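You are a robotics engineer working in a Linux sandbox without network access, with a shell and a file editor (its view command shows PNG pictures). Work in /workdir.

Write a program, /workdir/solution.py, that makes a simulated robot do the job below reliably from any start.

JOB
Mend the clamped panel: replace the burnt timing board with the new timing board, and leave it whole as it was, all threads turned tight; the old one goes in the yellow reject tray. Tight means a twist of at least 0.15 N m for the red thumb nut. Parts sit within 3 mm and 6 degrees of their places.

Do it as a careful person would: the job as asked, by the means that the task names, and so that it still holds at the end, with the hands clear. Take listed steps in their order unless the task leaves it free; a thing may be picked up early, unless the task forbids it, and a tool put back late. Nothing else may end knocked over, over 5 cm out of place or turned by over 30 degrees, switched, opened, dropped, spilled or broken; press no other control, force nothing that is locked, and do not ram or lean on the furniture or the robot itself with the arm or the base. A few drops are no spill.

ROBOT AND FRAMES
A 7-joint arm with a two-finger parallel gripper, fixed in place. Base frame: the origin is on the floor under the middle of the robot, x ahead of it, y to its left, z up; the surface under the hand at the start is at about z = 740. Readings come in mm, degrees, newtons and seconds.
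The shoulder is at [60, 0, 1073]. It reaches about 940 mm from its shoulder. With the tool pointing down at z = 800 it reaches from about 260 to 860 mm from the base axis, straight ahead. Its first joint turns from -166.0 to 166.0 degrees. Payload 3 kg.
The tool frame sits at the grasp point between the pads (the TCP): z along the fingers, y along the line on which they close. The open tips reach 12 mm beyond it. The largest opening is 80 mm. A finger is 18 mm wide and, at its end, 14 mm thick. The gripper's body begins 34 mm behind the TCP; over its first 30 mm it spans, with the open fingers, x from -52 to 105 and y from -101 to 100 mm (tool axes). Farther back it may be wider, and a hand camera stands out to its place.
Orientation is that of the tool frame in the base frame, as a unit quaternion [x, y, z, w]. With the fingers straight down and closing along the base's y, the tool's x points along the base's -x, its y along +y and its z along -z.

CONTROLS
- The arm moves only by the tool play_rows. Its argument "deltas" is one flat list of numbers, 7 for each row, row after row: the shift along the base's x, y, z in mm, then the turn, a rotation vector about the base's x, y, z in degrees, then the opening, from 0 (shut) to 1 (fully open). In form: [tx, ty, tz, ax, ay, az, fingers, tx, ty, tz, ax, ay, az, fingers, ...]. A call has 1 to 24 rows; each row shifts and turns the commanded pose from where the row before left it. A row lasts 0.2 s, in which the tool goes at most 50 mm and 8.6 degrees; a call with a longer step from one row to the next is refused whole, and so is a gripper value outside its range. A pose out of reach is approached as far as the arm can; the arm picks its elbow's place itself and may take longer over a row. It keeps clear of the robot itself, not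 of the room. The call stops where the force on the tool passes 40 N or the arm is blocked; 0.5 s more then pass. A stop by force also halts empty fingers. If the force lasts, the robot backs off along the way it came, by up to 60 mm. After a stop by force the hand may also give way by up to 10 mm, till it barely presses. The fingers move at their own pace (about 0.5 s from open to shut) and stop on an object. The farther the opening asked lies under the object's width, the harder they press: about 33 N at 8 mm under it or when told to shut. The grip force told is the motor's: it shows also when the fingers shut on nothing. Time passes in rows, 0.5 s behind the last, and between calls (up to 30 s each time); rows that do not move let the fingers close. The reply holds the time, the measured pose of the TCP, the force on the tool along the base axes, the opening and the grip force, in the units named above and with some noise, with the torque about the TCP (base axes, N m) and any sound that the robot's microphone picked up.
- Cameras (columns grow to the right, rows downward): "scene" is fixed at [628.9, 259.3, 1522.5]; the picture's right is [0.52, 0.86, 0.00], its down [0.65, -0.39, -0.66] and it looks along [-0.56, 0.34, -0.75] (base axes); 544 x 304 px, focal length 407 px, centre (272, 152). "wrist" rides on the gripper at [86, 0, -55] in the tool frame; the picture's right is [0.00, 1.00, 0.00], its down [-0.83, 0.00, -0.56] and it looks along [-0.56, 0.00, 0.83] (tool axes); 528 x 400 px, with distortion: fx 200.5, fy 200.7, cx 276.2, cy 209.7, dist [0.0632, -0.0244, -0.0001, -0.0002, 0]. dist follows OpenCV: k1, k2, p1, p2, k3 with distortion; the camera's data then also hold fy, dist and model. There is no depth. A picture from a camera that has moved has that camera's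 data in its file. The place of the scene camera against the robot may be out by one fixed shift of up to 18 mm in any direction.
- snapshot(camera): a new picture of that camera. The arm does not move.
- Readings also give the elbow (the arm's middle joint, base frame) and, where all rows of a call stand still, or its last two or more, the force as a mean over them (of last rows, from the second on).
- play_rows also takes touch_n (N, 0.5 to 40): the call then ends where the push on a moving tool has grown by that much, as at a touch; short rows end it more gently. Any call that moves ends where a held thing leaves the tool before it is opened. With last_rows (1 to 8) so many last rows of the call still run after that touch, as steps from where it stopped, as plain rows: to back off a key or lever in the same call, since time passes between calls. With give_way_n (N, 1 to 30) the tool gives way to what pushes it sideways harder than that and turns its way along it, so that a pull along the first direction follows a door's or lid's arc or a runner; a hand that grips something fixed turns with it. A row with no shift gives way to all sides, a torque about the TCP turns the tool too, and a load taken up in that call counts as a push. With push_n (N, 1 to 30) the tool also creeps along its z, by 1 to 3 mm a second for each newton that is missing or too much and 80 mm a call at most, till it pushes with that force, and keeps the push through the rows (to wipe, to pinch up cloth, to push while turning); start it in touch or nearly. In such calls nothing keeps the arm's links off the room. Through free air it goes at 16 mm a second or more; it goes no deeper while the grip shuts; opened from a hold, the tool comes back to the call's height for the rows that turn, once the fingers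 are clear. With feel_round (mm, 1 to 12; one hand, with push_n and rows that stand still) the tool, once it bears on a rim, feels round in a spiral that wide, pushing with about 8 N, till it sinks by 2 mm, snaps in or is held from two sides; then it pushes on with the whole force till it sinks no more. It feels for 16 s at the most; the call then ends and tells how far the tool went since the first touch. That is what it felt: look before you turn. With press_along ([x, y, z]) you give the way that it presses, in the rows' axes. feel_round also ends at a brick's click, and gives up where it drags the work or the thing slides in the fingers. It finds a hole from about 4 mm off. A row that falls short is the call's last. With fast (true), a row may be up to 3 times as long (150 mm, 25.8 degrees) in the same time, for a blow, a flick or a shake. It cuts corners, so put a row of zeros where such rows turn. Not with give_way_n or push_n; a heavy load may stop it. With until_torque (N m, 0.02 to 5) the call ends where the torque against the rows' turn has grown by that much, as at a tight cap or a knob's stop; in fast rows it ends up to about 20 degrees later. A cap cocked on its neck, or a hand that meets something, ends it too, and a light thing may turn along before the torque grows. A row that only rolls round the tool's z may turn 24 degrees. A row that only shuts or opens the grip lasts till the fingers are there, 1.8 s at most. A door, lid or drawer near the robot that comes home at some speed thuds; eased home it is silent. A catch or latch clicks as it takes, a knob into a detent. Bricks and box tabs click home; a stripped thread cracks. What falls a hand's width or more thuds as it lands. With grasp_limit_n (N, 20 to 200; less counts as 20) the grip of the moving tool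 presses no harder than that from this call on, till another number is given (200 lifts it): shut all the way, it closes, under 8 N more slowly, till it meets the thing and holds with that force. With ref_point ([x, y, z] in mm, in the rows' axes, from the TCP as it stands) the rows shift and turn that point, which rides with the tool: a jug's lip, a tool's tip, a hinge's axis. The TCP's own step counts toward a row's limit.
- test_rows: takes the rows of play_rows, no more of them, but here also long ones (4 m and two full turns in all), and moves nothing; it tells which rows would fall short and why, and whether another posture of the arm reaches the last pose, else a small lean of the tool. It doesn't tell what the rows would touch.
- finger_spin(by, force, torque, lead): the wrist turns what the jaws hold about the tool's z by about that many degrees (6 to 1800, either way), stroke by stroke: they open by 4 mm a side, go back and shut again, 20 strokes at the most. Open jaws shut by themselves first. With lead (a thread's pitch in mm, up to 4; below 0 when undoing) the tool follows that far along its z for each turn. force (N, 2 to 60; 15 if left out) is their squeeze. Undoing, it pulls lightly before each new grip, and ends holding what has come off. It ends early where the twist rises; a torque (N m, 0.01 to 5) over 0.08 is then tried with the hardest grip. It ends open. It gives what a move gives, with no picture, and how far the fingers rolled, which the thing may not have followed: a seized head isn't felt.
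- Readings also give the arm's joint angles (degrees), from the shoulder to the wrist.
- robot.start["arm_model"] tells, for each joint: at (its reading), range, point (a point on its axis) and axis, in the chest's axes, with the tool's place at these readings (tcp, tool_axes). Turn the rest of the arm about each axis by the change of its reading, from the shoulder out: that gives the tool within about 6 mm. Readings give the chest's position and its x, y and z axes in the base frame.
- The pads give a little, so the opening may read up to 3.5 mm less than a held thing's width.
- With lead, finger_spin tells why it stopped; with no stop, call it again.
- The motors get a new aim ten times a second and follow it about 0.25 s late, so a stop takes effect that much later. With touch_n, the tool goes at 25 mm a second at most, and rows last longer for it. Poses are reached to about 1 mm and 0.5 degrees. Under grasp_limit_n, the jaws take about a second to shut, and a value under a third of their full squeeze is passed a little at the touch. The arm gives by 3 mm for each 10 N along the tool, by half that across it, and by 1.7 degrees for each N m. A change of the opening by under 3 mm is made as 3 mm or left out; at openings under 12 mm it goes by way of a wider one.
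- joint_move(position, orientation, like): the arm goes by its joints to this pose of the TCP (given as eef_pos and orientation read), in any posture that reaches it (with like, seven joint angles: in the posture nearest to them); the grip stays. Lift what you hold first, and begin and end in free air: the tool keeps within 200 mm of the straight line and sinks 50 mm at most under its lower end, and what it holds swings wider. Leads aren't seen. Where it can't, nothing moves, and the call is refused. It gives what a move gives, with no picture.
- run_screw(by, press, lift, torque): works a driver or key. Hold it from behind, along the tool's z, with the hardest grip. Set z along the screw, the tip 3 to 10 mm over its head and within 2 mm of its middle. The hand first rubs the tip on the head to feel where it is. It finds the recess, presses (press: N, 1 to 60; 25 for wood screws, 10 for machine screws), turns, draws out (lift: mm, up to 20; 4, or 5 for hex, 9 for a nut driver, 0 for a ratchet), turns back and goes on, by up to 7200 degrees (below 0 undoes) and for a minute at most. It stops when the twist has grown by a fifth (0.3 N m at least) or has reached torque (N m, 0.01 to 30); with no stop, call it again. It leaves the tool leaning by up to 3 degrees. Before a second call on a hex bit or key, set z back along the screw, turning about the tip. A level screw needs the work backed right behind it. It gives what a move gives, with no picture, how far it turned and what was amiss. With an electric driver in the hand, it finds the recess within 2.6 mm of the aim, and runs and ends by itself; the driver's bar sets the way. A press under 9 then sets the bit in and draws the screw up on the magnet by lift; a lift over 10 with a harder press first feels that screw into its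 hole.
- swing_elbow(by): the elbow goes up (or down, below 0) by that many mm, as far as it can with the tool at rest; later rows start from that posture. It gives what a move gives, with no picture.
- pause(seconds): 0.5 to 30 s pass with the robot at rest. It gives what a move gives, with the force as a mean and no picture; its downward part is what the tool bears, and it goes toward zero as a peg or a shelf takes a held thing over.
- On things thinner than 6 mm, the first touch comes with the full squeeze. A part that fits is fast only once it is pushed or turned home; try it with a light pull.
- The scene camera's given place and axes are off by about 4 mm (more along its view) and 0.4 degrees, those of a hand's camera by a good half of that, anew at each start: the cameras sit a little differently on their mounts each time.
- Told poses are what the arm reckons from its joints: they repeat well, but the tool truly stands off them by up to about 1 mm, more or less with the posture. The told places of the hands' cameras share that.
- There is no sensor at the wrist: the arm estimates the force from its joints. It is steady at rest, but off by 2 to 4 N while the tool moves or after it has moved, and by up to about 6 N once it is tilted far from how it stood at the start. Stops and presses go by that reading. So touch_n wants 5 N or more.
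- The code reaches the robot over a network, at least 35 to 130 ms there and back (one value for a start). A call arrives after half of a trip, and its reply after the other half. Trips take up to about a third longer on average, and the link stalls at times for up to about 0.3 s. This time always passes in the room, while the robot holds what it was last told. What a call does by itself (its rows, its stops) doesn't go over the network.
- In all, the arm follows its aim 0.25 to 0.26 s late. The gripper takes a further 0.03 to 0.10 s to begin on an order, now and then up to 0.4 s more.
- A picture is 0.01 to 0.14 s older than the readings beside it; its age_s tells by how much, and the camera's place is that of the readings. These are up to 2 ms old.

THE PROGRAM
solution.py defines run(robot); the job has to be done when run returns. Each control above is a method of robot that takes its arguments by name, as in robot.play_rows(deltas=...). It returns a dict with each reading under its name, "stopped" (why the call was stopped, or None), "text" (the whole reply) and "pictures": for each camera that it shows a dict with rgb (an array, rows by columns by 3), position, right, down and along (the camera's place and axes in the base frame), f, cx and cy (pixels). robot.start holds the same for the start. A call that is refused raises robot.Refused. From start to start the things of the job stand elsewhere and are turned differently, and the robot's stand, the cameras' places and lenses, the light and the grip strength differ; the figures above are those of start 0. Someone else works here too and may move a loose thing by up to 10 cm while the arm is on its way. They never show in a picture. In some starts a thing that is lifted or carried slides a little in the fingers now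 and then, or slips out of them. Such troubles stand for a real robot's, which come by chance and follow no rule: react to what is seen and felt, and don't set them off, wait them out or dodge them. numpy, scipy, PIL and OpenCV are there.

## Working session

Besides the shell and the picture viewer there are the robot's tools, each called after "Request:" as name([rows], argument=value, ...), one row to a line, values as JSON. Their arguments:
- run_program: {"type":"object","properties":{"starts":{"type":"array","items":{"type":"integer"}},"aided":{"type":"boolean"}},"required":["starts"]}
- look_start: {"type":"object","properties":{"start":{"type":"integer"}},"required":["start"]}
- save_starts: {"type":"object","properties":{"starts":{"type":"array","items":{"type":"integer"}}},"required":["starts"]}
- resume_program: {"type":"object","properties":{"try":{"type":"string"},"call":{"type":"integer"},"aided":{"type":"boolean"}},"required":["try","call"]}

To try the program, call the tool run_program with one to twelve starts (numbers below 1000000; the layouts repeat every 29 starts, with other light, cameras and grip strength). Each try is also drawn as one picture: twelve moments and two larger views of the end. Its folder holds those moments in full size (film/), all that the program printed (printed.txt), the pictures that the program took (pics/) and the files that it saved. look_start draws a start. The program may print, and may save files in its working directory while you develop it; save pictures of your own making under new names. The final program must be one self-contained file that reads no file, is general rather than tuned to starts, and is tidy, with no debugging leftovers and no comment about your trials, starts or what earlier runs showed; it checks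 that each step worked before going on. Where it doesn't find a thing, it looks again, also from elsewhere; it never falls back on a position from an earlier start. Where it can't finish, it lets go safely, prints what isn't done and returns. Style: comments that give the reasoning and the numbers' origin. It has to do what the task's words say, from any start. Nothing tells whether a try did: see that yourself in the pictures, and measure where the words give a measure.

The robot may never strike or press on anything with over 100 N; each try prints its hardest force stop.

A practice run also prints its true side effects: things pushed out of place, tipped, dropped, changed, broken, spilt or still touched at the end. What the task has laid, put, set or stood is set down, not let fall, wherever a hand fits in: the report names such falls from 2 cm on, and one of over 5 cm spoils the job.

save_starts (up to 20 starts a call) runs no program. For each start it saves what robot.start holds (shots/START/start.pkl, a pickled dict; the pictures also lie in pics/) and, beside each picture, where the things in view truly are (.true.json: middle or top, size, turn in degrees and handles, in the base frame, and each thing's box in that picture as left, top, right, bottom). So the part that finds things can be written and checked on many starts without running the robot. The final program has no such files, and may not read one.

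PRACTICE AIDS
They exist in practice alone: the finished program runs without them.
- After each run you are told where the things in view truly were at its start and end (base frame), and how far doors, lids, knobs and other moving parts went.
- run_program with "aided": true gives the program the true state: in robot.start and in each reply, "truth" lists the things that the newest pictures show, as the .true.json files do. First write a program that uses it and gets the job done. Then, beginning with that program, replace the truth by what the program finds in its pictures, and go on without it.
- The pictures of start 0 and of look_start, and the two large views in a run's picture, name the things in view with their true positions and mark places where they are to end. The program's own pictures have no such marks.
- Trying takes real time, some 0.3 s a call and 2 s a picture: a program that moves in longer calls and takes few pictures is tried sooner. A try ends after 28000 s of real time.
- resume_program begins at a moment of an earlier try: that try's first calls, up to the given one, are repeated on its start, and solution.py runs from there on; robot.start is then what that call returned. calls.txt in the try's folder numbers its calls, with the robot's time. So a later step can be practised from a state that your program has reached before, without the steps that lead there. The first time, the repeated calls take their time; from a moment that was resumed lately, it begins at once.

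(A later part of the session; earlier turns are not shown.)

Request:
run_program(starts=[310,312,314,316,318,320,323,326,332,335,337,340])

```text
start 310: the program ran to its end; ended at 761 s after 469 calls; force stops 0; side effects: none; picture: runs/057_start310/film.png
truly, at the start (base frame, mm): new timing board middle [298.0, 589.0, 761.0], turned 8.0 degrees; shield cover middle [30.0, 691.0, 789.0], turned 0.0 degrees; red thumb nut middle [-17.0, 713.0, 797.0], turned 0.0 degrees; red thumb nut middle [77.0, 713.0, 797.0], turned 0.0 degrees; yellow reject tray top [270.0, 733.0, 744.0], turned 180.0 degrees
truly, at the end (base frame, mm): shield cover middle [31.0, 692.0, 789.0], turned 0.0 degrees; red thumb nut middle [-17.0, 713.0, 797.0], turned 47.0 degrees; red thumb nut middle [77.0, 713.0, 797.0], turned 55.0 degrees; burnt timing board middle [270.0, 732.0, 747.0], turned 90.0 degrees; yellow reject tray top [270.0, 733.0, 744.0], turned 180.0 degrees; yellow reject tray middle [270.0, 733.0, 751.0], turned 0.0 degrees; timing board leaflet middle [163.0, 972.0, 873.0], turned 3.0 degrees; board rest middle [298.0, 589.0, 749.0], turned 8.0 degrees; clear lens middle [-188.0, 768.0, 755.0], turned 180.0 degrees; clear lens middle [-188.0, 813.0, 755.0], turned 180.0 degrees; push rivet middle [-188.0, 858.0, 751.0], turned 180.0 degrees; clear lens middle [-232.0, 768.0, 755.0], turned 180.0 degrees; corner guide middle [-188.0, 903.0, 760.0], turned 0.0 degrees; clear lens middle [-232.0, 813.0, 755.0], turned 180.0 degrees; push rivet middle [-232.0, 858.0, 751.0], turned 180.0 degrees; pink parts mat middle [-232.0, 858.0, 745.0], turned 0.0 degrees
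truly, parts that move: small brown carton left wall turns from 90 (shut) to 0 (open) degrees: 2 at the start, 2 to 2 on the way, 2 at the end; small brown carton left top flap turns from 90 (shut) to 0 (open) degrees: 0 at the start, 0 to 0 on the way, 0 at the end; small brown carton left bottom flap turns from 90 (shut) to 0 (open) degrees: 0 at the start, 0 to 0 on the way, 0 at the end; small brown carton front bottom flap turns from 90 (shut) to 0 (open) degrees: 0 at the start, 0 to 0 on the way, 0 at the end; small brown carton front top flap turns from 90 (shut) to 0 (open) degrees: 0 at the start, 0 to 0 on the way, 0 at the end
Done: find the panel and the parts
Done: take off the right thumb nut
Done: take off the left thumb nut
Done: take off the shield cover
Done: take off the right cable link
Done: take off the left cable link
Done: lay the burnt board in the reject tray
Done: fit the new timing board
Done: plug in the left cable link
Done: plug in the right cable link
Done: put the shield cover on
Done: tighten the left thumb nut
Done: tighten the right thumb nut

start 312: the program ran to its end; ended at 737 s after 466 calls; force stops 0; side effects: none; picture: runs/057_start312/film.png
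truly, at the start (base frame, mm): new timing board middle [560.0, 173.0, 761.0], turned -27.0 degrees; shield cover middle [439.0, 468.0, 789.0], turned -45.0 degrees; amber cable link middle [405.0, 476.0, 780.0], turned -45.0 degrees; amber cable link middle [448.0, 433.0, 780.0], turned -45.0 degrees; red thumb nut middle [421.0, 516.0, 797.0], turned -45.0 degrees; red thumb nut middle [488.0, 450.0, 797.0], turned -45.0 degrees; yellow reject tray top [639.0, 327.0, 744.0], turned 135.0 degrees; clear lens middle [339.0, 676.0, 755.0], turned 135.0 degrees; clear lens middle [371.0, 708.0, 755.0], turned 135.0 degrees; yellow reject tray middle [639.0, 327.0, 751.0], turned -45.0 degrees; clear lens middle [308.0, 707.0, 755.0], turned 135.0 degrees; board rest middle [560.0, 173.0, 749.0], turned -27.0 degrees; clear lens middle [340.0, 739.0, 755.0], turned 135.0 degrees; push rivet middle [403.0, 740.0, 751.0], turned 135.0 degrees; timing board leaflet middle [731.0, 559.0, 873.0], turned -51.0 degrees; clear lens middle [277.0, 738.0, 755.0], turned 135.0 degrees
truly, at the end (base frame, mm): shield cover middle [440.0, 468.0, 789.0], turned -45.0 degrees; amber cable link middle [405.0, 476.0, 780.0], turned -45.0 degrees; amber cable link middle [448.0, 433.0, 780.0], turned -45.0 degrees; red thumb nut middle [421.0, 516.0, 797.0], turned 0.0 degrees; red thumb nut middle [488.0, 450.0, 797.0], turned 14.0 degrees; burnt timing board middle [638.0, 327.0, 747.0], turned 44.0 degrees; yellow reject tray top [639.0, 327.0, 744.0], turned 135.0 degrees; yellow reject tray middle [639.0, 327.0, 751.0], turned -45.0 degrees; timing board leaflet middle [731.0, 559.0, 873.0], turned -51.0 degrees; clear lens middle [339.0, 676.0, 755.0], turned 135.0 degrees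; clear lens middle [371.0, 708.0, 755.0], turned 135.0 degrees; board rest middle [560.0, 173.0, 749.0], turned -27.0 degrees; push rivet middle [403.0, 740.0, 751.0], turned 135.0 degrees; clear lens middle [308.0, 707.0, 755.0], turned 135.0 degrees; corner guide middle [435.0, 771.0, 760.0], turned -45.0 degrees; clear lens middle [340.0, 739.0, 755.0], turned 135.0 degrees
truly, parts that move: small brown carton left bottom flap turns from 90 (shut) to 0 (open) degrees: 0 at the start, 0 to 0 on the way, 0 at the end; small brown carton left wall turns from 90 (shut) to 0 (open) degrees: 2 at the start, 2 to 2 on the way, 2 at the end; small brown carton left top flap turns from 90 (shut) to 0 (open) degrees: 0 at the start, 0 to 0 on the way, 0 at the end; small brown carton front bottom flap turns from 90 (shut) to 0 (open) degrees: 0 at the start, 0 to 0 on the way, 0 at the end; small brown carton front top flap turns from 90 (shut) to 0 (open) degrees: 0 at the start, 0 to 0 on the way, 0 at the end
Done: find the panel and the parts
Done: take off the right thumb nut
Done: take off the left thumb nut
Done: take off the shield cover
Done: take off the right cable link
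Done: take off the left cable link
Done: lay the burnt board in the reject tray
Done: fit the new timing board
Done: plug in the left cable link
Done: plug in the right cable link
Done: put the shield cover on
Done: tighten the left thumb nut
Done: tighten the right thumb nut

start 314: the program ran to its end; ended at 739 s after 464 calls; force stops 0; side effects: none; picture: runs/057_start314/film.png
truly, at the start (base frame, mm): new timing board middle [290.0, 533.0, 761.0], turned -19.0 degrees; shield cover middle [80.0, 691.0, 789.0], turned 0.0 degrees; amber cable link middle [50.0, 673.0, 780.0], turned 0.0 degrees; amber cable link middle [110.0, 673.0, 780.0], turned 0.0 degrees; red thumb nut middle [33.0, 713.0, 797.0], turned 0.0 degrees; red thumb nut middle [127.0, 713.0, 797.0], turned 0.0 degrees; yellow reject tray top [320.0, 733.0, 744.0], turned 180.0 degrees; board rest middle [290.0, 533.0, 749.0], turned -19.0 degrees; clear lens middle [-138.0, 768.0, 755.0], turned 180.0 degrees; clear lens middle [-182.0, 768.0, 755.0], turned 180.0 degrees
truly, at the end (base frame, mm): shield cover middle [80.0, 691.0, 789.0], turned 0.0 degrees; amber cable link middle [50.0, 673.0, 780.0], turned 0.0 degrees; amber cable link middle [110.0, 673.0, 780.0], turned 0.0 degrees; red thumb nut middle [33.0, 713.0, 797.0], turned 47.0 degrees; red thumb nut middle [127.0, 713.0, 797.0], turned 45.0 degrees; burnt timing board middle [320.0, 730.0, 747.0], turned 90.0 degrees; yellow reject tray top [320.0, 733.0, 744.0], turned 180.0 degrees; yellow reject tray middle [320.0, 733.0, 751.0], turned 0.0 degrees; timing board leaflet middle [157.0, 1003.0, 873.0], turned 1.0 degrees; board rest middle [290.0, 533.0, 749.0], turned -19.0 degrees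; clear lens middle [-138.0, 768.0, 755.0], turned 180.0 degrees; clear lens middle [-138.0, 813.0, 755.0], turned 180.0 degrees; push rivet middle [-138.0, 858.0, 751.0], turned 180.0 degrees; clear lens middle [-182.0, 768.0, 755.0], turned 180.0 degrees; corner guide middle [-138.0, 903.0, 760.0], turned 0.0 degrees; clear lens middle [-182.0, 813.0, 755.0], turned 180.0 degrees
truly, parts that move: small brown carton left bottom flap turns from 90 (shut) to 0 (open) degrees: 0 at the start, 0 to 0 on the way, 0 at the end; small brown carton left wall turns from 90 (shut) to 0 (open) degrees: 2 at the start, 2 to 2 on the way, 2 at the end; small brown carton left top flap turns from 90 (shut) to 0 (open) degrees: 0 at the start, 0 to 0 on the way, 0 at the end; small brown carton front bottom flap turns from 90 (shut) to 0 (open) degrees: 0 at the start, 0 to 0 on the way, 0 at the end; small brown carton front top flap turns from 90 (shut) to 0 (open) degrees: 0 at the start, 0 to 0 on the way, 0 at the end
Done: find the panel and the parts
Done: take off the right thumb nut
Done: take off the left thumb nut
Done: take off the shield cover
Done: take off the right cable link
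Done: take off the left cable link
Done: lay the burnt board in the reject tray
Done: fit the new timing board
Done: plug in the left cable link
Done: plug in the right cable link
Done: put the shield cover on
Done: tighten the left thumb nut
Done: tighten the right thumb nut

start 316: the program ran to its end; ended at 837 s after 528 calls; force stops 0; side effects: none; picture: runs/057_start316/film.png
truly, at the start (base frame, mm): new timing board middle [493.0, 196.0, 761.0], turned -60.0 degrees; shield cover middle [439.0, 468.0, 789.0], turned -45.0 degrees; amber cable link middle [405.0, 476.0, 780.0], turned -45.0 degrees; amber cable link middle [448.0, 433.0, 780.0], turned -45.0 degrees; red thumb nut middle [421.0, 516.0, 797.0], turned -45.0 degrees; red thumb nut middle [488.0, 450.0, 797.0], turned -45.0 degrees; yellow reject tray top [639.0, 327.0, 744.0], turned 135.0 degrees; clear lens middle [339.0, 676.0, 755.0], turned 135.0 degrees; clear lens middle [308.0, 707.0, 755.0], turned 135.0 degrees; clear lens middle [277.0, 738.0, 755.0], turned 135.0 degrees; clear lens middle [371.0, 708.0, 755.0], turned 135.0 degrees; clear lens middle [340.0, 739.0, 755.0], turned 135.0 degrees
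truly, at the end (base frame, mm): shield cover middle [439.0, 468.0, 789.0], turned -45.0 degrees; amber cable link middle [448.0, 433.0, 780.0], turned -45.0 degrees; red thumb nut middle [421.0, 516.0, 797.0], turned 10.0 degrees; red thumb nut middle [488.0, 450.0, 797.0], turned 121.0 degrees; burnt timing board middle [638.0, 328.0, 747.0], turned 45.0 degrees; yellow reject tray top [639.0, 327.0, 744.0], turned 135.0 degrees; timing board leaflet middle [712.0, 561.0, 873.0], turned -39.0 degrees; yellow reject tray middle [639.0, 327.0, 751.0], turned -45.0 degrees; board rest middle [493.0, 196.0, 749.0], turned -60.0 degrees; clear lens middle [339.0, 676.0, 755.0], turned 135.0 degrees; clear lens middle [371.0, 708.0, 755.0], turned 135.0 degrees; push rivet middle [403.0, 740.0, 751.0], turned 135.0 degrees; clear lens middle [308.0, 707.0, 755.0], turned 135.0 degrees; corner guide middle [435.0, 771.0, 760.0], turned -45.0 degrees; clear lens middle [340.0, 739.0, 755.0], turned 135.0 degrees; push rivet middle [372.0, 771.0, 751.0], turned 135.0 degrees
truly, parts that move: small brown carton left bottom flap turns from 90 (shut) to 0 (open) degrees: 0 at the start, 0 to 0 on the way, 0 at the end; small brown carton left wall turns from 90 (shut) to 0 (open) degrees: 2 at the start, 2 to 2 on the way, 2 at the end; small brown carton left top flap turns from 90 (shut) to 0 (open) degrees: 0 at the start, 0 to 0 on the way, 0 at the end; small brown carton front top flap turns from 90 (shut) to 0 (open) degrees: 0 at the start, 0 to 0 on the way, 0 at the end; small brown carton front bottom flap turns from 90 (shut) to 0 (open) degrees: 0 at the start, 0 to 0 on the way, 0 at the end; small brown carton back wall turns from 90 (shut) to 0 (open) degrees: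 178 at the start, 178 to 178 on the way, 178 at the end
Done: find the panel and the parts
While trying to take off the right thumb nut: it slipped out of the fingers.
Done: take off the right thumb nut
Done: take off the left thumb nut
Done: take off the shield cover
Done: take off the right cable link
Done: take off the left cable link
Done: lay the burnt board in the reject tray
While trying to fit the new timing board: it slipped out of the fingers.
Done: fit the new timing board
While trying to plug in the left cable link: the left cable link has slid in the fingers.
Done: plug in the left cable link
Done: plug in the right cable link
Done: put the shield cover on
Done: tighten the left thumb nut
While trying to tighten the right thumb nut: it slipped out of the fingers.
Done: tighten the right thumb nut

start 318: the program ran to its end; ended at 794 s after 492 calls; force stops 0; side effects: none; picture: runs/057_start318/film.png
truly, at the start (base frame, mm): new timing board middle [201.0, 482.0, 761.0], turned -35.0 degrees; shield cover middle [30.0, 641.0, 789.0], turned 0.0 degrees; red thumb nut middle [-17.0, 663.0, 797.0], turned 0.0 degrees; red thumb nut middle [77.0, 663.0, 797.0], turned 0.0 degrees; yellow reject tray top [270.0, 683.0, 744.0], turned 180.0 degrees; board rest middle [201.0, 482.0, 749.0], turned -35.0 degrees
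truly, at the end (base frame, mm): shield cover middle [30.0, 642.0, 789.0], turned 0.0 degrees; red thumb nut middle [-17.0, 663.0, 797.0], turned 55.0 degrees; red thumb nut middle [77.0, 663.0, 797.0], turned 46.0 degrees; burnt timing board middle [271.0, 683.0, 747.0], turned 91.0 degrees; yellow reject tray top [270.0, 683.0, 744.0], turned 180.0 degrees; yellow reject tray middle [270.0, 683.0, 751.0], turned 0.0 degrees; board rest middle [201.0, 482.0, 749.0], turned -35.0 degrees; timing board leaflet middle [138.0, 955.0, 873.0], turned 10.0 degrees; clear lens middle [-188.0, 718.0, 755.0], turned 180.0 degrees; clear lens middle [-188.0, 763.0, 755.0], turned 180.0 degrees; push rivet middle [-188.0, 808.0, 751.0], turned 180.0 degrees; clear lens middle [-232.0, 718.0, 755.0], turned 180.0 degrees; corner guide middle [-188.0, 853.0, 760.0], turned 0.0 degrees; clear lens middle [-232.0, 763.0, 755.0], turned 180.0 degrees; push rivet middle [-232.0, 808.0, 751.0], turned 180.0 degrees; pink parts mat middle [-232.0, 808.0, 745.0], turned 0.0 degrees
truly, parts that move: small brown carton left bottom flap turns from 90 (shut) to 0 (open) degrees: 0 at the start, 0 to 0 on the way, 0 at the end; small brown carton left wall turns from 90 (shut) to 0 (open) degrees: 2 at the start, 2 to 2 on the way, 2 at the end; small brown carton left top flap turns from 90 (shut) to 0 (open) degrees: 0 at the start, 0 to 0 on the way, 0 at the end; small brown carton front bottom flap turns from 90 (shut) to 0 (open) degrees: 0 at the start, 0 to 0 on the way, 0 at the end; small brown carton front top flap turns from 90 (shut) to 0 (open) degrees: 0 at the start, 0 to 0 on the way, 0 at the end
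Done: find the panel and the parts
Done: take off the right thumb nut
Done: take off the left thumb nut
Done: take off the shield cover
Done: take off the right cable link
Done: take off the left cable link
Done: lay the burnt board in the reject tray
Done: fit the new timing board
Done: plug in the left cable link
Done: plug in the right cable link
Done: put the shield cover on
Done: tighten the left thumb nut
Done: tighten the right thumb nut

start 320: the program ran to its end; ended at 752 s after 465 calls; force stops 0; side effects: none; picture: runs/057_start320/film.png
truly, at the start (base frame, mm): new timing board middle [563.0, 180.0, 761.0], turned -70.0 degrees; shield cover middle [439.0, 468.0, 789.0], turned -45.0 degrees; amber cable link middle [405.0, 476.0, 780.0], turned -45.0 degrees; amber cable link middle [448.0, 433.0, 780.0], turned -45.0 degrees; red thumb nut middle [421.0, 516.0, 797.0], turned -45.0 degrees; red thumb nut middle [488.0, 450.0, 797.0], turned -45.0 degrees; yellow reject tray top [639.0, 327.0, 744.0], turned 135.0 degrees; board rest middle [563.0, 180.0, 749.0], turned -70.0 degrees; yellow reject tray middle [639.0, 327.0, 751.0], turned -45.0 degrees; small brown carton left bottom flap middle [653.0, 45.0, 748.0], turned to 0.0 degrees (shut 90.0, open 0.0); small brown carton left wall middle [709.0, 101.0, 748.0], turned to 2.0 degrees (shut 90.0, open 0.0); small brown carton front bottom flap middle [675.0, 17.0, 742.0], turned to 0.0 degrees (shut 90.0, open 0.0); small brown carton left top flap middle [766.0, 158.0, 748.0], turned to 0.0 degrees (shut 90.0, open 0.0)
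truly, at the end (base frame, mm): shield cover middle [440.0, 468.0, 789.0], turned -45.0 degrees; amber cable link middle [405.0, 476.0, 780.0], turned -45.0 degrees; amber cable link middle [448.0, 433.0, 780.0], turned -45.0 degrees; red thumb nut middle [421.0, 516.0, 797.0], turned -1.0 degrees; red thumb nut middle [488.0, 450.0, 797.0], turned 0.0 degrees; burnt timing board middle [640.0, 328.0, 747.0], turned 45.0 degrees; yellow reject tray top [639.0, 327.0, 744.0], turned 135.0 degrees; timing board leaflet middle [697.0, 566.0, 873.0], turned -46.0 degrees; yellow reject tray middle [639.0, 327.0, 751.0], turned -45.0 degrees; clear lens middle [339.0, 676.0, 755.0], turned 135.0 degrees; clear lens middle [371.0, 708.0, 755.0], turned 135.0 degrees; board rest middle [563.0, 180.0, 749.0], turned -70.0 degrees; push rivet middle [403.0, 740.0, 751.0], turned 135.0 degrees; clear lens middle [308.0, 707.0, 755.0], turned 135.0 degrees; corner guide middle [435.0, 771.0, 760.0], turned -45.0 degrees; clear lens middle [340.0, 739.0, 755.0], turned 135.0 degrees
truly, parts that move: small brown carton left bottom flap turns from 90 (shut) to 0 (open) degrees: 0 at the start, 0 to 0 on the way, 0 at the end; small brown carton left wall turns from 90 (shut) to 0 (open) degrees: 2 at the start, 2 to 2 on the way, 2 at the end; small brown carton front bottom flap turns from 90 (shut) to 0 (open) degrees: 0 at the start, 0 to 0 on the way, 0 at the end; small brown carton left top flap turns from 90 (shut) to 0 (open) degrees: 0 at the start, 0 to 0 on the way, 0 at the end; small brown carton front top flap turns from 90 (shut) to 0 (open) degrees: 0 at the start, 0 to 0 on the way, 0 at the end
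Done: find the panel and the parts
Done: take off the right thumb nut
Done: take off the left thumb nut
Done: take off the shield cover
Done: take off the right cable link
Done: take off the left cable link
Done: lay the burnt board in the reject tray
Done: fit the new timing board
Done: plug in the left cable link
Done: plug in the right cable link
Done: put the shield cover on
Done: tighten the left thumb nut
Done: tighten the right thumb nut

start 323: the program ran to its end; ended at 772 s after 463 calls; force stops 0; side effects: none; picture: runs/057_start323/film.png
truly, at the start (base frame, mm): new timing board middle [175.0, 417.0, 761.0], turned -18.0 degrees; shield cover middle [30.0, 591.0, 789.0], turned 0.0 degrees; amber cable link middle [0.0, 573.0, 780.0], turned 0.0 degrees; amber cable link middle [60.0, 573.0, 780.0], turned 0.0 degrees; red thumb nut middle [-17.0, 613.0, 797.0], turned 0.0 degrees; red thumb nut middle [77.0, 613.0, 797.0], turned 0.0 degrees; yellow reject tray top [270.0, 633.0, 744.0], turned 180.0 degrees; clear lens middle [-276.0, 668.0, 755.0], turned 180.0 degrees; clear lens middle [-232.0, 668.0, 755.0], turned 180.0 degrees; clear lens middle [-188.0, 668.0, 755.0], turned 180.0 degrees; clear lens middle [-276.0, 713.0, 755.0], turned 180.0 degrees; clear lens middle [-232.0, 713.0, 755.0], turned 180.0 degrees; clear lens middle [-188.0, 713.0, 755.0], turned 180.0 degrees; push rivet middle [-276.0, 758.0, 751.0], turned 180.0 degrees; push rivet middle [-232.0, 758.0, 751.0], turned 180.0 degrees
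truly, at the end (base frame, mm): shield cover middle [30.0, 591.0, 789.0], turned 0.0 degrees; amber cable link middle [0.0, 573.0, 780.0], turned 0.0 degrees; amber cable link middle [60.0, 573.0, 780.0], turned 0.0 degrees; red thumb nut middle [-17.0, 613.0, 797.0], turned 57.0 degrees; red thumb nut middle [77.0, 613.0, 797.0], turned 45.0 degrees; burnt timing board middle [270.0, 633.0, 747.0], turned 90.0 degrees; yellow reject tray top [270.0, 633.0, 744.0], turned 180.0 degrees; yellow reject tray middle [270.0, 633.0, 751.0], turned 0.0 degrees; timing board leaflet middle [122.0, 874.0, 873.0], turned -13.0 degrees; board rest middle [175.0, 417.0, 749.0], turned -18.0 degrees; clear lens middle [-188.0, 668.0, 755.0], turned 180.0 degrees; clear lens middle [-188.0, 713.0, 755.0], turned 180.0 degrees; push rivet middle [-188.0, 758.0, 751.0], turned 180.0 degrees; clear lens middle [-232.0, 668.0, 755.0], turned 180.0 degrees; corner guide middle [-188.0, 803.0, 760.0], turned 0.0 degrees; clear lens middle [-232.0, 713.0, 755.0], turned 180.0 degrees
truly, parts that move: small brown carton left bottom flap turns from 90 (shut) to 0 (open) degrees: 0 at the start, 0 to 0 on the way, 0 at the end; small brown carton left wall turns from 90 (shut) to 0 (open) degrees: 2 at the start, 2 to 2 on the way, 2 at the end; small brown carton left top flap turns from 90 (shut) to 0 (open) degrees: 0 at the start, 0 to 0 on the way, 0 at the end; small brown carton front bottom flap turns from 90 (shut) to 0 (open) degrees: 0 at the start, 0 to 0 on the way, 0 at the end; small brown carton front top flap turns from 90 (shut) to 0 (open) degrees: 0 at the start, 0 to 0 on the way, 0 at the end
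Done: find the panel and the parts
Done: take off the right thumb nut
Done: take off the left thumb nut
Done: take off the shield cover
Done: take off the right cable link
Done: take off the left cable link
Done: lay the burnt board in the reject tray
Done: fit the new timing board
Done: plug in the left cable link
Done: plug in the right cable link
Done: put the shield cover on
Done: tighten the left thumb nut
Done: tighten the right thumb nut

start 326: the program ran to its end; ended at 724 s after 460 calls; force stops 0; side effects: none; picture: runs/057_start326/film.png
truly, at the start (base frame, mm): new timing board middle [271.0, 522.0, 761.0], turned 31.0 degrees; shield cover middle [30.0, 641.0, 789.0], turned 0.0 degrees; amber cable link middle [0.0, 623.0, 780.0], turned 0.0 degrees; amber cable link middle [60.0, 623.0, 780.0], turned 0.0 degrees; red thumb nut middle [-17.0, 663.0, 797.0], turned 0.0 degrees; red thumb nut middle [77.0, 663.0, 797.0], turned 0.0 degrees; yellow reject tray top [270.0, 683.0, 744.0], turned 180.0 degrees; board rest middle [271.0, 522.0, 749.0], turned 31.0 degrees
truly, at the end (base frame, mm): shield cover middle [30.0, 641.0, 789.0], turned 0.0 degrees; amber cable link middle [0.0, 623.0, 780.0], turned 0.0 degrees; amber cable link middle [60.0, 623.0, 780.0], turned 0.0 degrees; red thumb nut middle [-17.0, 663.0, 797.0], turned 33.0 degrees; red thumb nut middle [77.0, 663.0, 797.0], turned 46.0 degrees; burnt timing board middle [270.0, 682.0, 747.0], turned 90.0 degrees; yellow reject tray top [270.0, 683.0, 744.0], turned 180.0 degrees; timing board leaflet middle [173.0, 889.0, 873.0], turned -1.0 degrees; yellow reject tray middle [270.0, 683.0, 751.0], turned 0.0 degrees; board rest middle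 [271.0, 522.0, 749.0], turned 31.0 degrees; clear lens middle [-188.0, 718.0, 755.0], turned 180.0 degrees; clear lens middle [-188.0, 763.0, 755.0], turned 180.0 degrees; push rivet middle [-188.0, 808.0, 751.0], turned 180.0 degrees; clear lens middle [-232.0, 718.0, 755.0], turned 180.0 degrees; corner guide middle [-188.0, 853.0, 760.0], turned 0.0 degrees; clear lens middle [-232.0, 763.0, 755.0], turned 180.0 degrees
truly, parts that move: small brown carton left bottom flap turns from 90 (shut) to 0 (open) degrees: 0 at the start, 0 to 0 on the way, 0 at the end; small brown carton left wall turns from 90 (shut) to 0 (open) degrees: 2 at the start, 2 to 2 on the way, 2 at the end; small brown carton left top flap turns from 90 (shut) to 0 (open) degrees: 0 at the start, 0 to 0 on the way, 0 at the end; small brown carton front bottom flap turns from 90 (shut) to 0 (open) degrees: 0 at the start, 0 to 0 on the way, 0 at the end; small brown carton front top flap turns from 90 (shut) to 0 (open) degrees: 0 at the start, 0 to 0 on the way, 0 at the end
Done: find the panel and the parts
Done: take off the right thumb nut
Done: take off the left thumb nut
Done: take off the shield cover
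Done: take off the right cable link
Done: take off the left cable link
Done: lay the burnt board in the reject tray
Done: fit the new timing board
Done: plug in the left cable link
Done: plug in the right cable link
Done: put the shield cover on
Done: tighten the left thumb nut
Done: tighten the right thumb nut

start 332: the program ran to its end; ended at 769 s after 457 calls; force stops 0; side effects: none; picture: runs/057_start332/film.png
truly, at the start (base frame, mm): new timing board middle [214.0, 527.0, 761.0], turned 27.0 degrees; shield cover middle [30.0, 691.0, 789.0], turned 0.0 degrees; red thumb nut middle [-17.0, 713.0, 797.0], turned 0.0 degrees; red thumb nut middle [77.0, 713.0, 797.0], turned 0.0 degrees; yellow reject tray top [270.0, 733.0, 744.0], turned 180.0 degrees; clear lens middle [-232.0, 768.0, 755.0], turned 180.0 degrees; clear lens middle [-188.0, 768.0, 755.0], turned 180.0 degrees; clear lens middle [-276.0, 768.0, 755.0], turned 180.0 degrees
truly, at the end (base frame, mm): shield cover middle [30.0, 691.0, 789.0], turned 0.0 degrees; red thumb nut middle [-17.0, 713.0, 797.0], turned 33.0 degrees; red thumb nut middle [77.0, 713.0, 797.0], turned 56.0 degrees; burnt timing board middle [271.0, 734.0, 747.0], turned -90.0 degrees; yellow reject tray top [270.0, 733.0, 744.0], turned 180.0 degrees; yellow reject tray middle [270.0, 733.0, 751.0], turned 0.0 degrees; board rest middle [214.0, 527.0, 749.0], turned 27.0 degrees; timing board leaflet middle [129.0, 1007.0, 873.0], turned 4.0 degrees; clear lens middle [-188.0, 768.0, 755.0], turned 180.0 degrees; clear lens middle [-188.0, 813.0, 755.0], turned 180.0 degrees; push rivet middle [-188.0, 858.0, 751.0], turned 180.0 degrees; clear lens middle [-232.0, 768.0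, 755.0], turned 180.0 degrees; corner guide middle [-188.0, 903.0, 760.0], turned 0.0 degrees; clear lens middle [-232.0, 813.0, 755.0], turned 180.0 degrees; push rivet middle [-232.0, 858.0, 751.0], turned 180.0 degrees; pink parts mat middle [-232.0, 858.0, 745.0], turned 0.0 degrees
truly, parts that move: small brown carton left bottom flap turns from 90 (shut) to 0 (open) degrees: 0 at the start, 0 to 0 on the way, 0 at the end; small brown carton left wall turns from 90 (shut) to 0 (open) degrees: 2 at the start, 2 to 2 on the way, 2 at the end; small brown carton left top flap turns from 90 (shut) to 0 (open) degrees: 0 at the start, 0 to 0 on the way, 0 at the end; small brown carton front bottom flap turns from 90 (shut) to 0 (open) degrees: 0 at the start, 0 to 0 on the way, 0 at the end; small brown carton front top flap turns from 90 (shut) to 0 (open) degrees: 0 at the start, 0 to 0 on the way, 0 at the end
Done: find the panel and the parts
Done: take off the right thumb nut
Done: take off the left thumb nut
Done: take off the shield cover
Done: take off the right cable link
Done: take off the left cable link
Done: lay the burnt board in the reject tray
Done: fit the new timing board
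Done: plug in the left cable link
Done: plug in the right cable link
Done: put the shield cover on
Done: tighten the left thumb nut
Done: tighten the right thumb nut

start 335: the program ran to its end; ended at 773 s after 468 calls; force stops 0; side effects: none; picture: runs/057_start335/film.png
truly, at the start (base frame, mm): new timing board middle [159.0, 538.0, 761.0], turned -10.0 degrees; shield cover middle [30.0, 691.0, 789.0], turned 0.0 degrees; amber cable link middle [0.0, 673.0, 780.0], turned 0.0 degrees; amber cable link middle [60.0, 673.0, 780.0], turned 0.0 degrees; red thumb nut middle [-17.0, 713.0, 797.0], turned 0.0 degrees; red thumb nut middle [77.0, 713.0, 797.0], turned 0.0 degrees; yellow reject tray top [270.0, 733.0, 744.0], turned -180.0 degrees; board rest middle [159.0, 538.0, 749.0], turned -10.0 degrees
truly, at the end (base frame, mm): shield cover middle [29.0, 691.0, 789.0], turned 0.0 degrees; red thumb nut middle [-17.0, 713.0, 797.0], turned 72.0 degrees; red thumb nut middle [77.0, 713.0, 797.0], turned 49.0 degrees; burnt timing board middle [273.0, 730.0, 747.0], turned -90.0 degrees; yellow reject tray top [270.0, 733.0, 744.0], turned -180.0 degrees; board rest middle [159.0, 538.0, 749.0], turned -10.0 degrees; yellow reject tray middle [270.0, 733.0, 751.0], turned 0.0 degrees; timing board leaflet middle [150.0, 973.0, 873.0], turned -6.0 degrees; clear lens middle [-188.0, 768.0, 755.0], turned -180.0 degrees; clear lens middle [-188.0, 813.0, 755.0], turned -180.0 degrees; push rivet middle [-188.0, 858.0, 751.0], turned -180.0 degrees; clear lens middle [-232.0, 768.0, 755.0], turned -180.0 degrees; corner guide middle [-188.0, 903.0, 760.0], turned 0.0 degrees; clear lens middle [-232.0, 813.0, 755.0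], turned -180.0 degrees; push rivet middle [-232.0, 858.0, 751.0], turned -180.0 degrees; pink parts mat middle [-232.0, 858.0, 745.0], turned 0.0 degrees
truly, parts that move: small brown carton left bottom flap turns from 90 (shut) to 0 (open) degrees: 0 at the start, 0 to 0 on the way, 0 at the end; small brown carton left wall turns from 90 (shut) to 0 (open) degrees: 2 at the start, 2 to 2 on the way, 2 at the end; small brown carton left top flap turns from 90 (shut) to 0 (open) degrees: 0 at the start, 0 to 0 on the way, 0 at the end; small brown carton front bottom flap turns from 90 (shut) to 0 (open) degrees: 0 at the start, 0 to 0 on the way, 0 at the end; small brown carton front top flap turns from 90 (shut) to 0 (open) degrees: 0 at the start, 0 to 0 on the way, 0 at the end
Done: find the panel and the parts
Done: take off the right thumb nut
Done: take off the left thumb nut
Done: take off the shield cover
Done: take off the right cable link
Done: take off the left cable link
Done: lay the burnt board in the reject tray
Done: fit the new timing board
Done: plug in the left cable link
Done: plug in the right cable link
Done: put the shield cover on
Done: tighten the left thumb nut
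Done: tighten the right thumb nut

start 337: the program ran to its end; ended at 746 s after 467 calls; force stops 0; side effects: none; picture: runs/057_start337/film.png
truly, at the start (base frame, mm): new timing board middle [626.0, 285.0, 761.0], turned -56.0 degrees; shield cover middle [510.0, 538.0, 789.0], turned -45.0 degrees; amber cable link middle [476.0, 547.0, 780.0], turned -45.0 degrees; amber cable link middle [518.0, 504.0, 780.0], turned -45.0 degrees; red thumb nut middle [492.0, 587.0, 797.0], turned -45.0 degrees; red thumb nut middle [559.0, 520.0, 797.0], turned -45.0 degrees; yellow reject tray top [709.0, 398.0, 744.0], turned 135.0 degrees
truly, at the end (base frame, mm): shield cover middle [510.0, 538.0, 789.0], turned -45.0 degrees; red thumb nut middle [492.0, 587.0, 797.0], turned 0.0 degrees; red thumb nut middle [559.0, 520.0, 797.0], turned -11.0 degrees; burnt timing board middle [710.0, 398.0, 747.0], turned 45.0 degrees; yellow reject tray top [709.0, 398.0, 744.0], turned 135.0 degrees; yellow reject tray middle [709.0, 398.0, 751.0], turned -45.0 degrees; timing board leaflet middle [800.0, 627.0, 873.0], turned -51.0 degrees; board rest middle [626.0, 285.0, 749.0], turned -56.0 degrees; clear lens middle [410.0, 747.0, 755.0], turned 135.0 degrees; clear lens middle [442.0, 779.0, 755.0], turned 135.0 degrees; push rivet middle [474.0, 810.0, 751.0], turned 135.0 degrees; clear lens middle [379.0, 778.0, 755.0], turned 135.0 degrees; corner guide middle [506.0, 842.0, 760.0], turned -45.0 degrees; clear lens middle [411.0, 810.0, 755.0], turned 135.0 degrees; push rivet middle [443.0, 841.0, 751.0], turned 135.0 degrees; pink parts mat middle [443.0, 841.0, 745.0], turned -45.0 degrees
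truly, parts that move: small brown carton left bottom flap turns from 90 (shut) to 0 (open) degrees: 0 at the start, 0 to 0 on the way, 0 at the end; small brown carton front bottom flap turns from 90 (shut) to 0 (open) degrees: 0 at the start, 0 to 0 on the way, 0 at the end; small brown carton left wall turns from 90 (shut) to 0 (open) degrees: 2 at the start, 2 to 2 on the way, 2 at the end; small brown carton left top flap turns from 90 (shut) to 0 (open) degrees: 0 at the start, 0 to 0 on the way, 0 at the end; small brown carton front top flap turns from 90 (shut) to 0 (open) degrees: 0 at the start, 0 to 0 on the way, 0 at the end
Done: find the panel and the parts
Done: take off the right thumb nut
Done: take off the left thumb nut
Done: take off the shield cover
Done: take off the right cable link
Done: take off the left cable link
Done: lay the burnt board in the reject tray
Done: fit the new timing board
Done: plug in the left cable link
Done: plug in the right cable link
Done: put the shield cover on
Done: tighten the left thumb nut
Done: tighten the right thumb nut

start 340: the program ran to its end; ended at 743 s after 474 calls; force stops 0; side effects: none; picture: runs/057_start340/film.png
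truly, at the start (base frame, mm): new timing board middle [551.0, 180.0, 761.0], turned -31.0 degrees; shield cover middle [439.0, 468.0, 789.0], turned -45.0 degrees; amber cable link middle [448.0, 433.0, 780.0], turned -45.0 degrees; red thumb nut middle [421.0, 516.0, 797.0], turned -45.0 degrees; red thumb nut middle [488.0, 450.0, 797.0], turned -45.0 degrees; yellow reject tray top [639.0, 327.0, 744.0], turned 135.0 degrees; board rest middle [551.0, 180.0, 749.0], turned -31.0 degrees; yellow reject tray middle [639.0, 327.0, 751.0], turned -45.0 degrees; small brown carton left bottom flap middle [653.0, 45.0, 748.0], turned to 0.0 degrees (shut 90.0, open 0.0); small brown carton left wall middle [709.0, 101.0, 748.0], turned to 2.0 degrees (shut 90.0, open 0.0)
truly, at the end (base frame, mm): shield cover middle [440.0, 468.0, 789.0], turned -45.0 degrees; amber cable link middle [405.0, 476.0, 780.0], turned -45.0 degrees; amber cable link middle [448.0, 433.0, 780.0], turned -45.0 degrees; red thumb nut middle [421.0, 516.0, 797.0], turned 1.0 degrees; red thumb nut middle [488.0, 450.0, 797.0], turned 15.0 degrees; burnt timing board middle [637.0, 326.0, 747.0], turned 45.0 degrees; yellow reject tray top [639.0, 327.0, 744.0], turned 135.0 degrees; yellow reject tray middle [639.0, 327.0, 751.0], turned -45.0 degrees; timing board leaflet middle [740.0, 615.0, 873.0], turned -45.0 degrees; clear lens middle [339.0, 676.0, 755.0], turned 135.0 degrees; clear lens middle [371.0, 708.0, 755.0], turned 135.0 degrees; board rest middle [551.0, 180.0, 749.0], turned -31.0 degrees; push rivet middle [403.0, 740.0, 751.0], turned 135.0 degrees; clear lens middle [308.0, 707.0, 755.0], turned 135.0 degrees; corner guide middle [435.0, 771.0, 760.0], turned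 -45.0 degrees; clear lens middle [340.0, 739.0, 755.0], turned 135.0 degrees
truly, parts that move: small brown carton left bottom flap turns from 90 (shut) to 0 (open) degrees: 0 at the start, 0 to 0 on the way, 0 at the end; small brown carton left wall turns from 90 (shut) to 0 (open) degrees: 2 at the start, 2 to 2 on the way, 2 at the end; small brown carton left top flap turns from 90 (shut) to 0 (open) degrees: 0 at the start, 0 to 0 on the way, 0 at the end; small brown carton front top flap turns from 90 (shut) to 0 (open) degrees: 0 at the start, 0 to 0 on the way, 0 at the end; small brown carton front bottom flap turns from 90 (shut) to 0 (open) degrees: 0 at the start, 0 to 0 on the way, 0 at the end
Done: find the panel and the parts
Done: take off the right thumb nut
Done: take off the left thumb nut
Done: take off the shield cover
Done: take off the right cable link
Done: take off the left cable link
Done: lay the burnt board in the reject tray
Done: fit the new timing board
Done: plug in the left cable link
Done: plug in the right cable link
Done: put the shield cover on
Done: tighten the left thumb nut
Done: tighten the right thumb nut
```

```bash
cd /workdir; python - <<'E'
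import glob,cv2,numpy as np
ref=cv2.resize(cv2.imread(sorted(glob.glob('runs/056_start20/pics/*_wrist.png'))[-14]),(33,25),interpolation=cv2.INTER_AREA).astype(float)
def d(p):
    a=cv2.resize(cv2.imread(p),(33,25),interpolation=cv2.INTER_AREA).astype(float)
    return -np.corrcoef((a[...,0]-a[...,2]).ravel(),(ref[...,0]-ref[...,2]).ravel())[0,1]
T=[]
for s in [310,312,314,316,318,320,323,326,332,335,337,340]:
    P=sorted(glob.glob(f'runs/057_start{s}/pics/*_wrist.png'))[-26:-12]
    p=min(P,key=d)
    im=cv2.imread(p)[20:320,90:450].copy(); cv2.putText(im,f'{s}',(5,20),0,0.7,(0,255,255),2); T.append(im)
cv2.imwrite('pics/ends057.png',np.vstack([np.hstack(T[i:i+4]) for i in (0,4,8)]))
E
cmp solution.py runs/057_start316/solution.py && echo "same file"
```

```text
same file
```

View /workdir/pics/ends057.png

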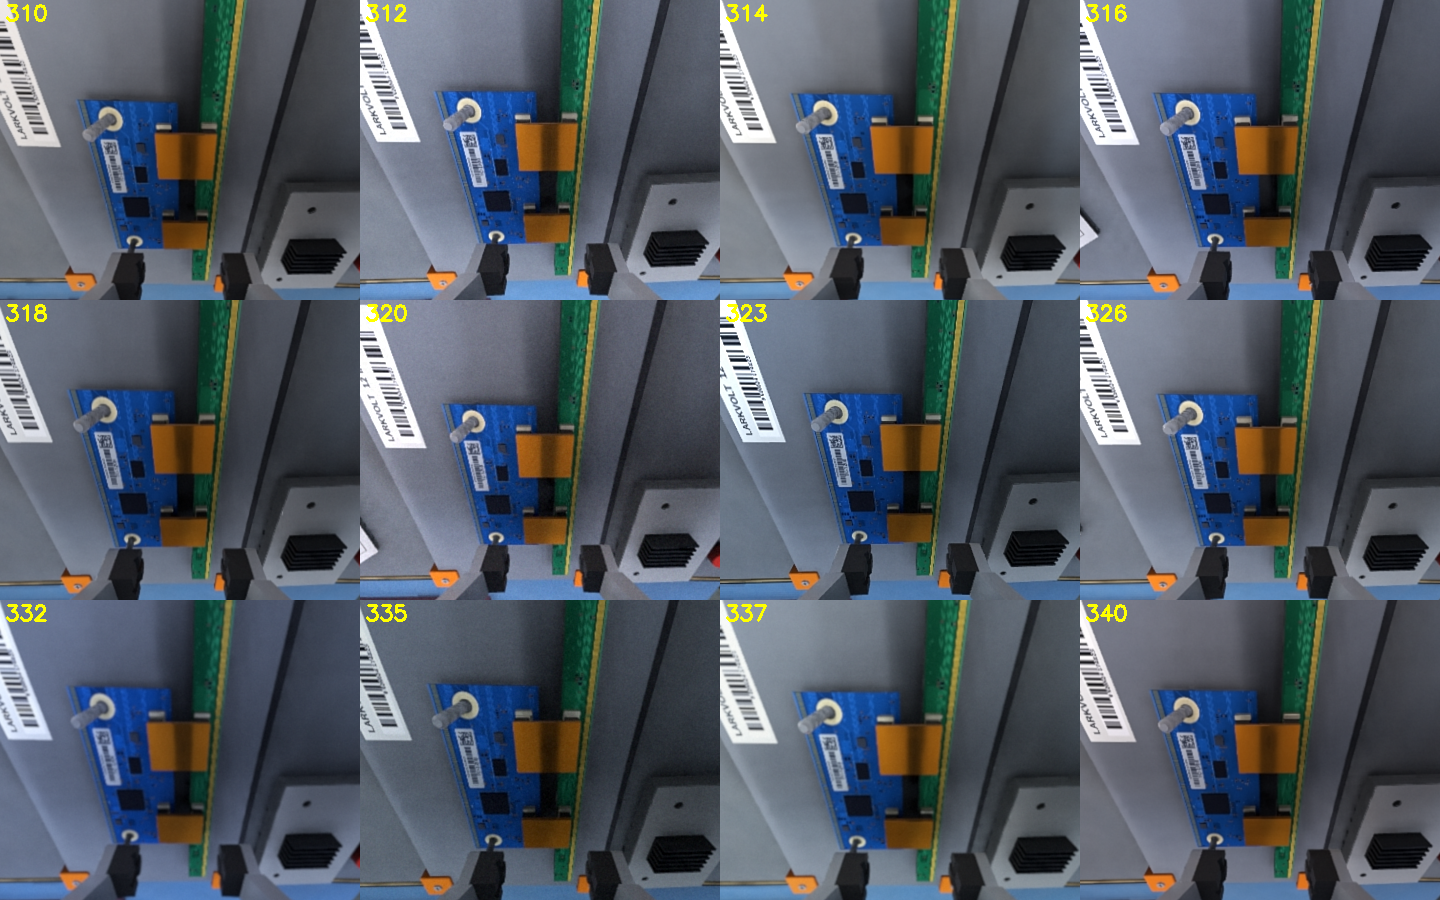

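View /workdir/runs/057_start316/film.png

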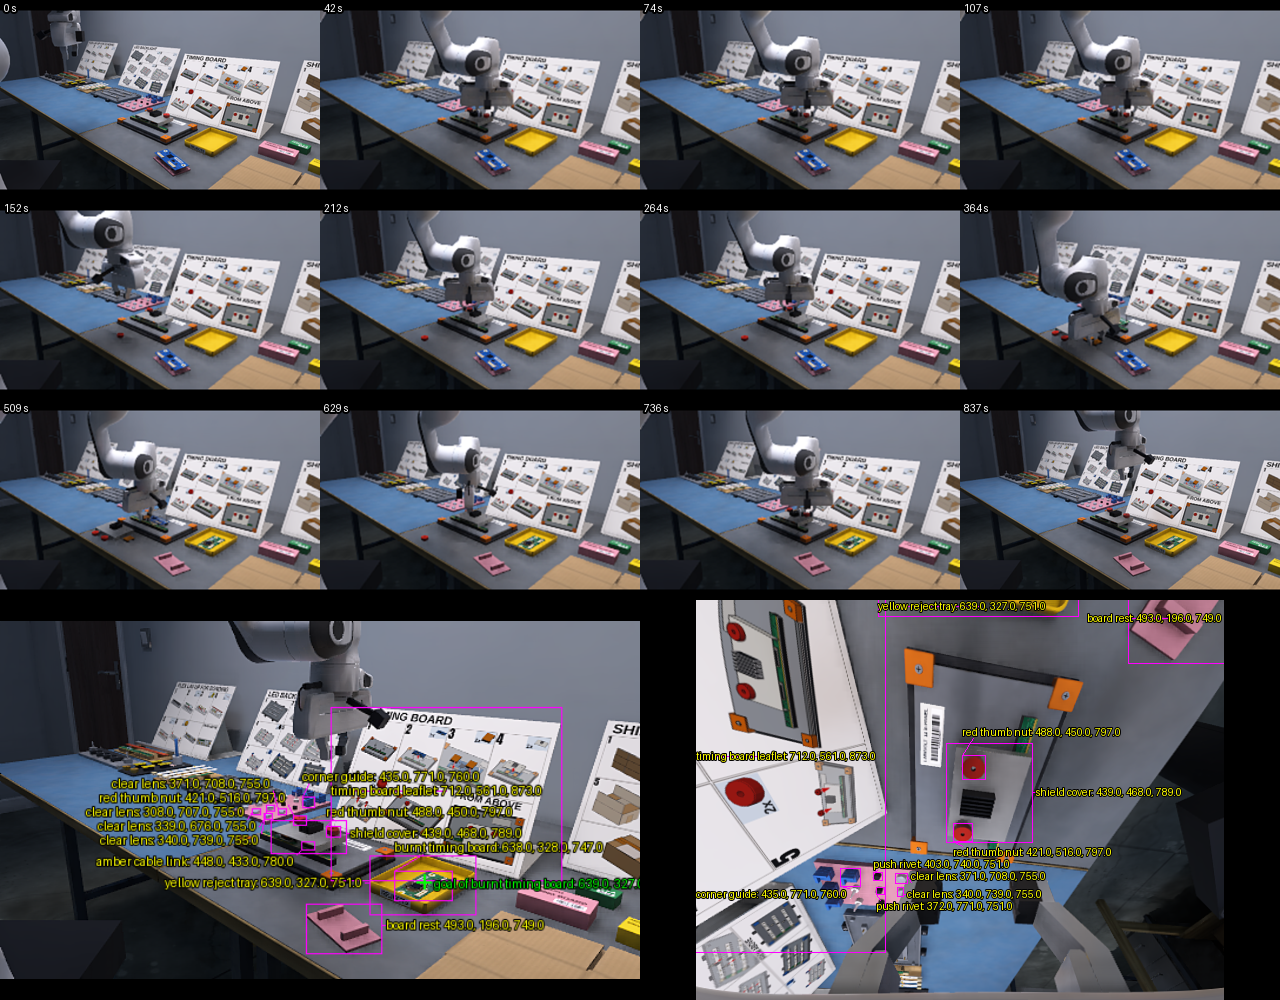

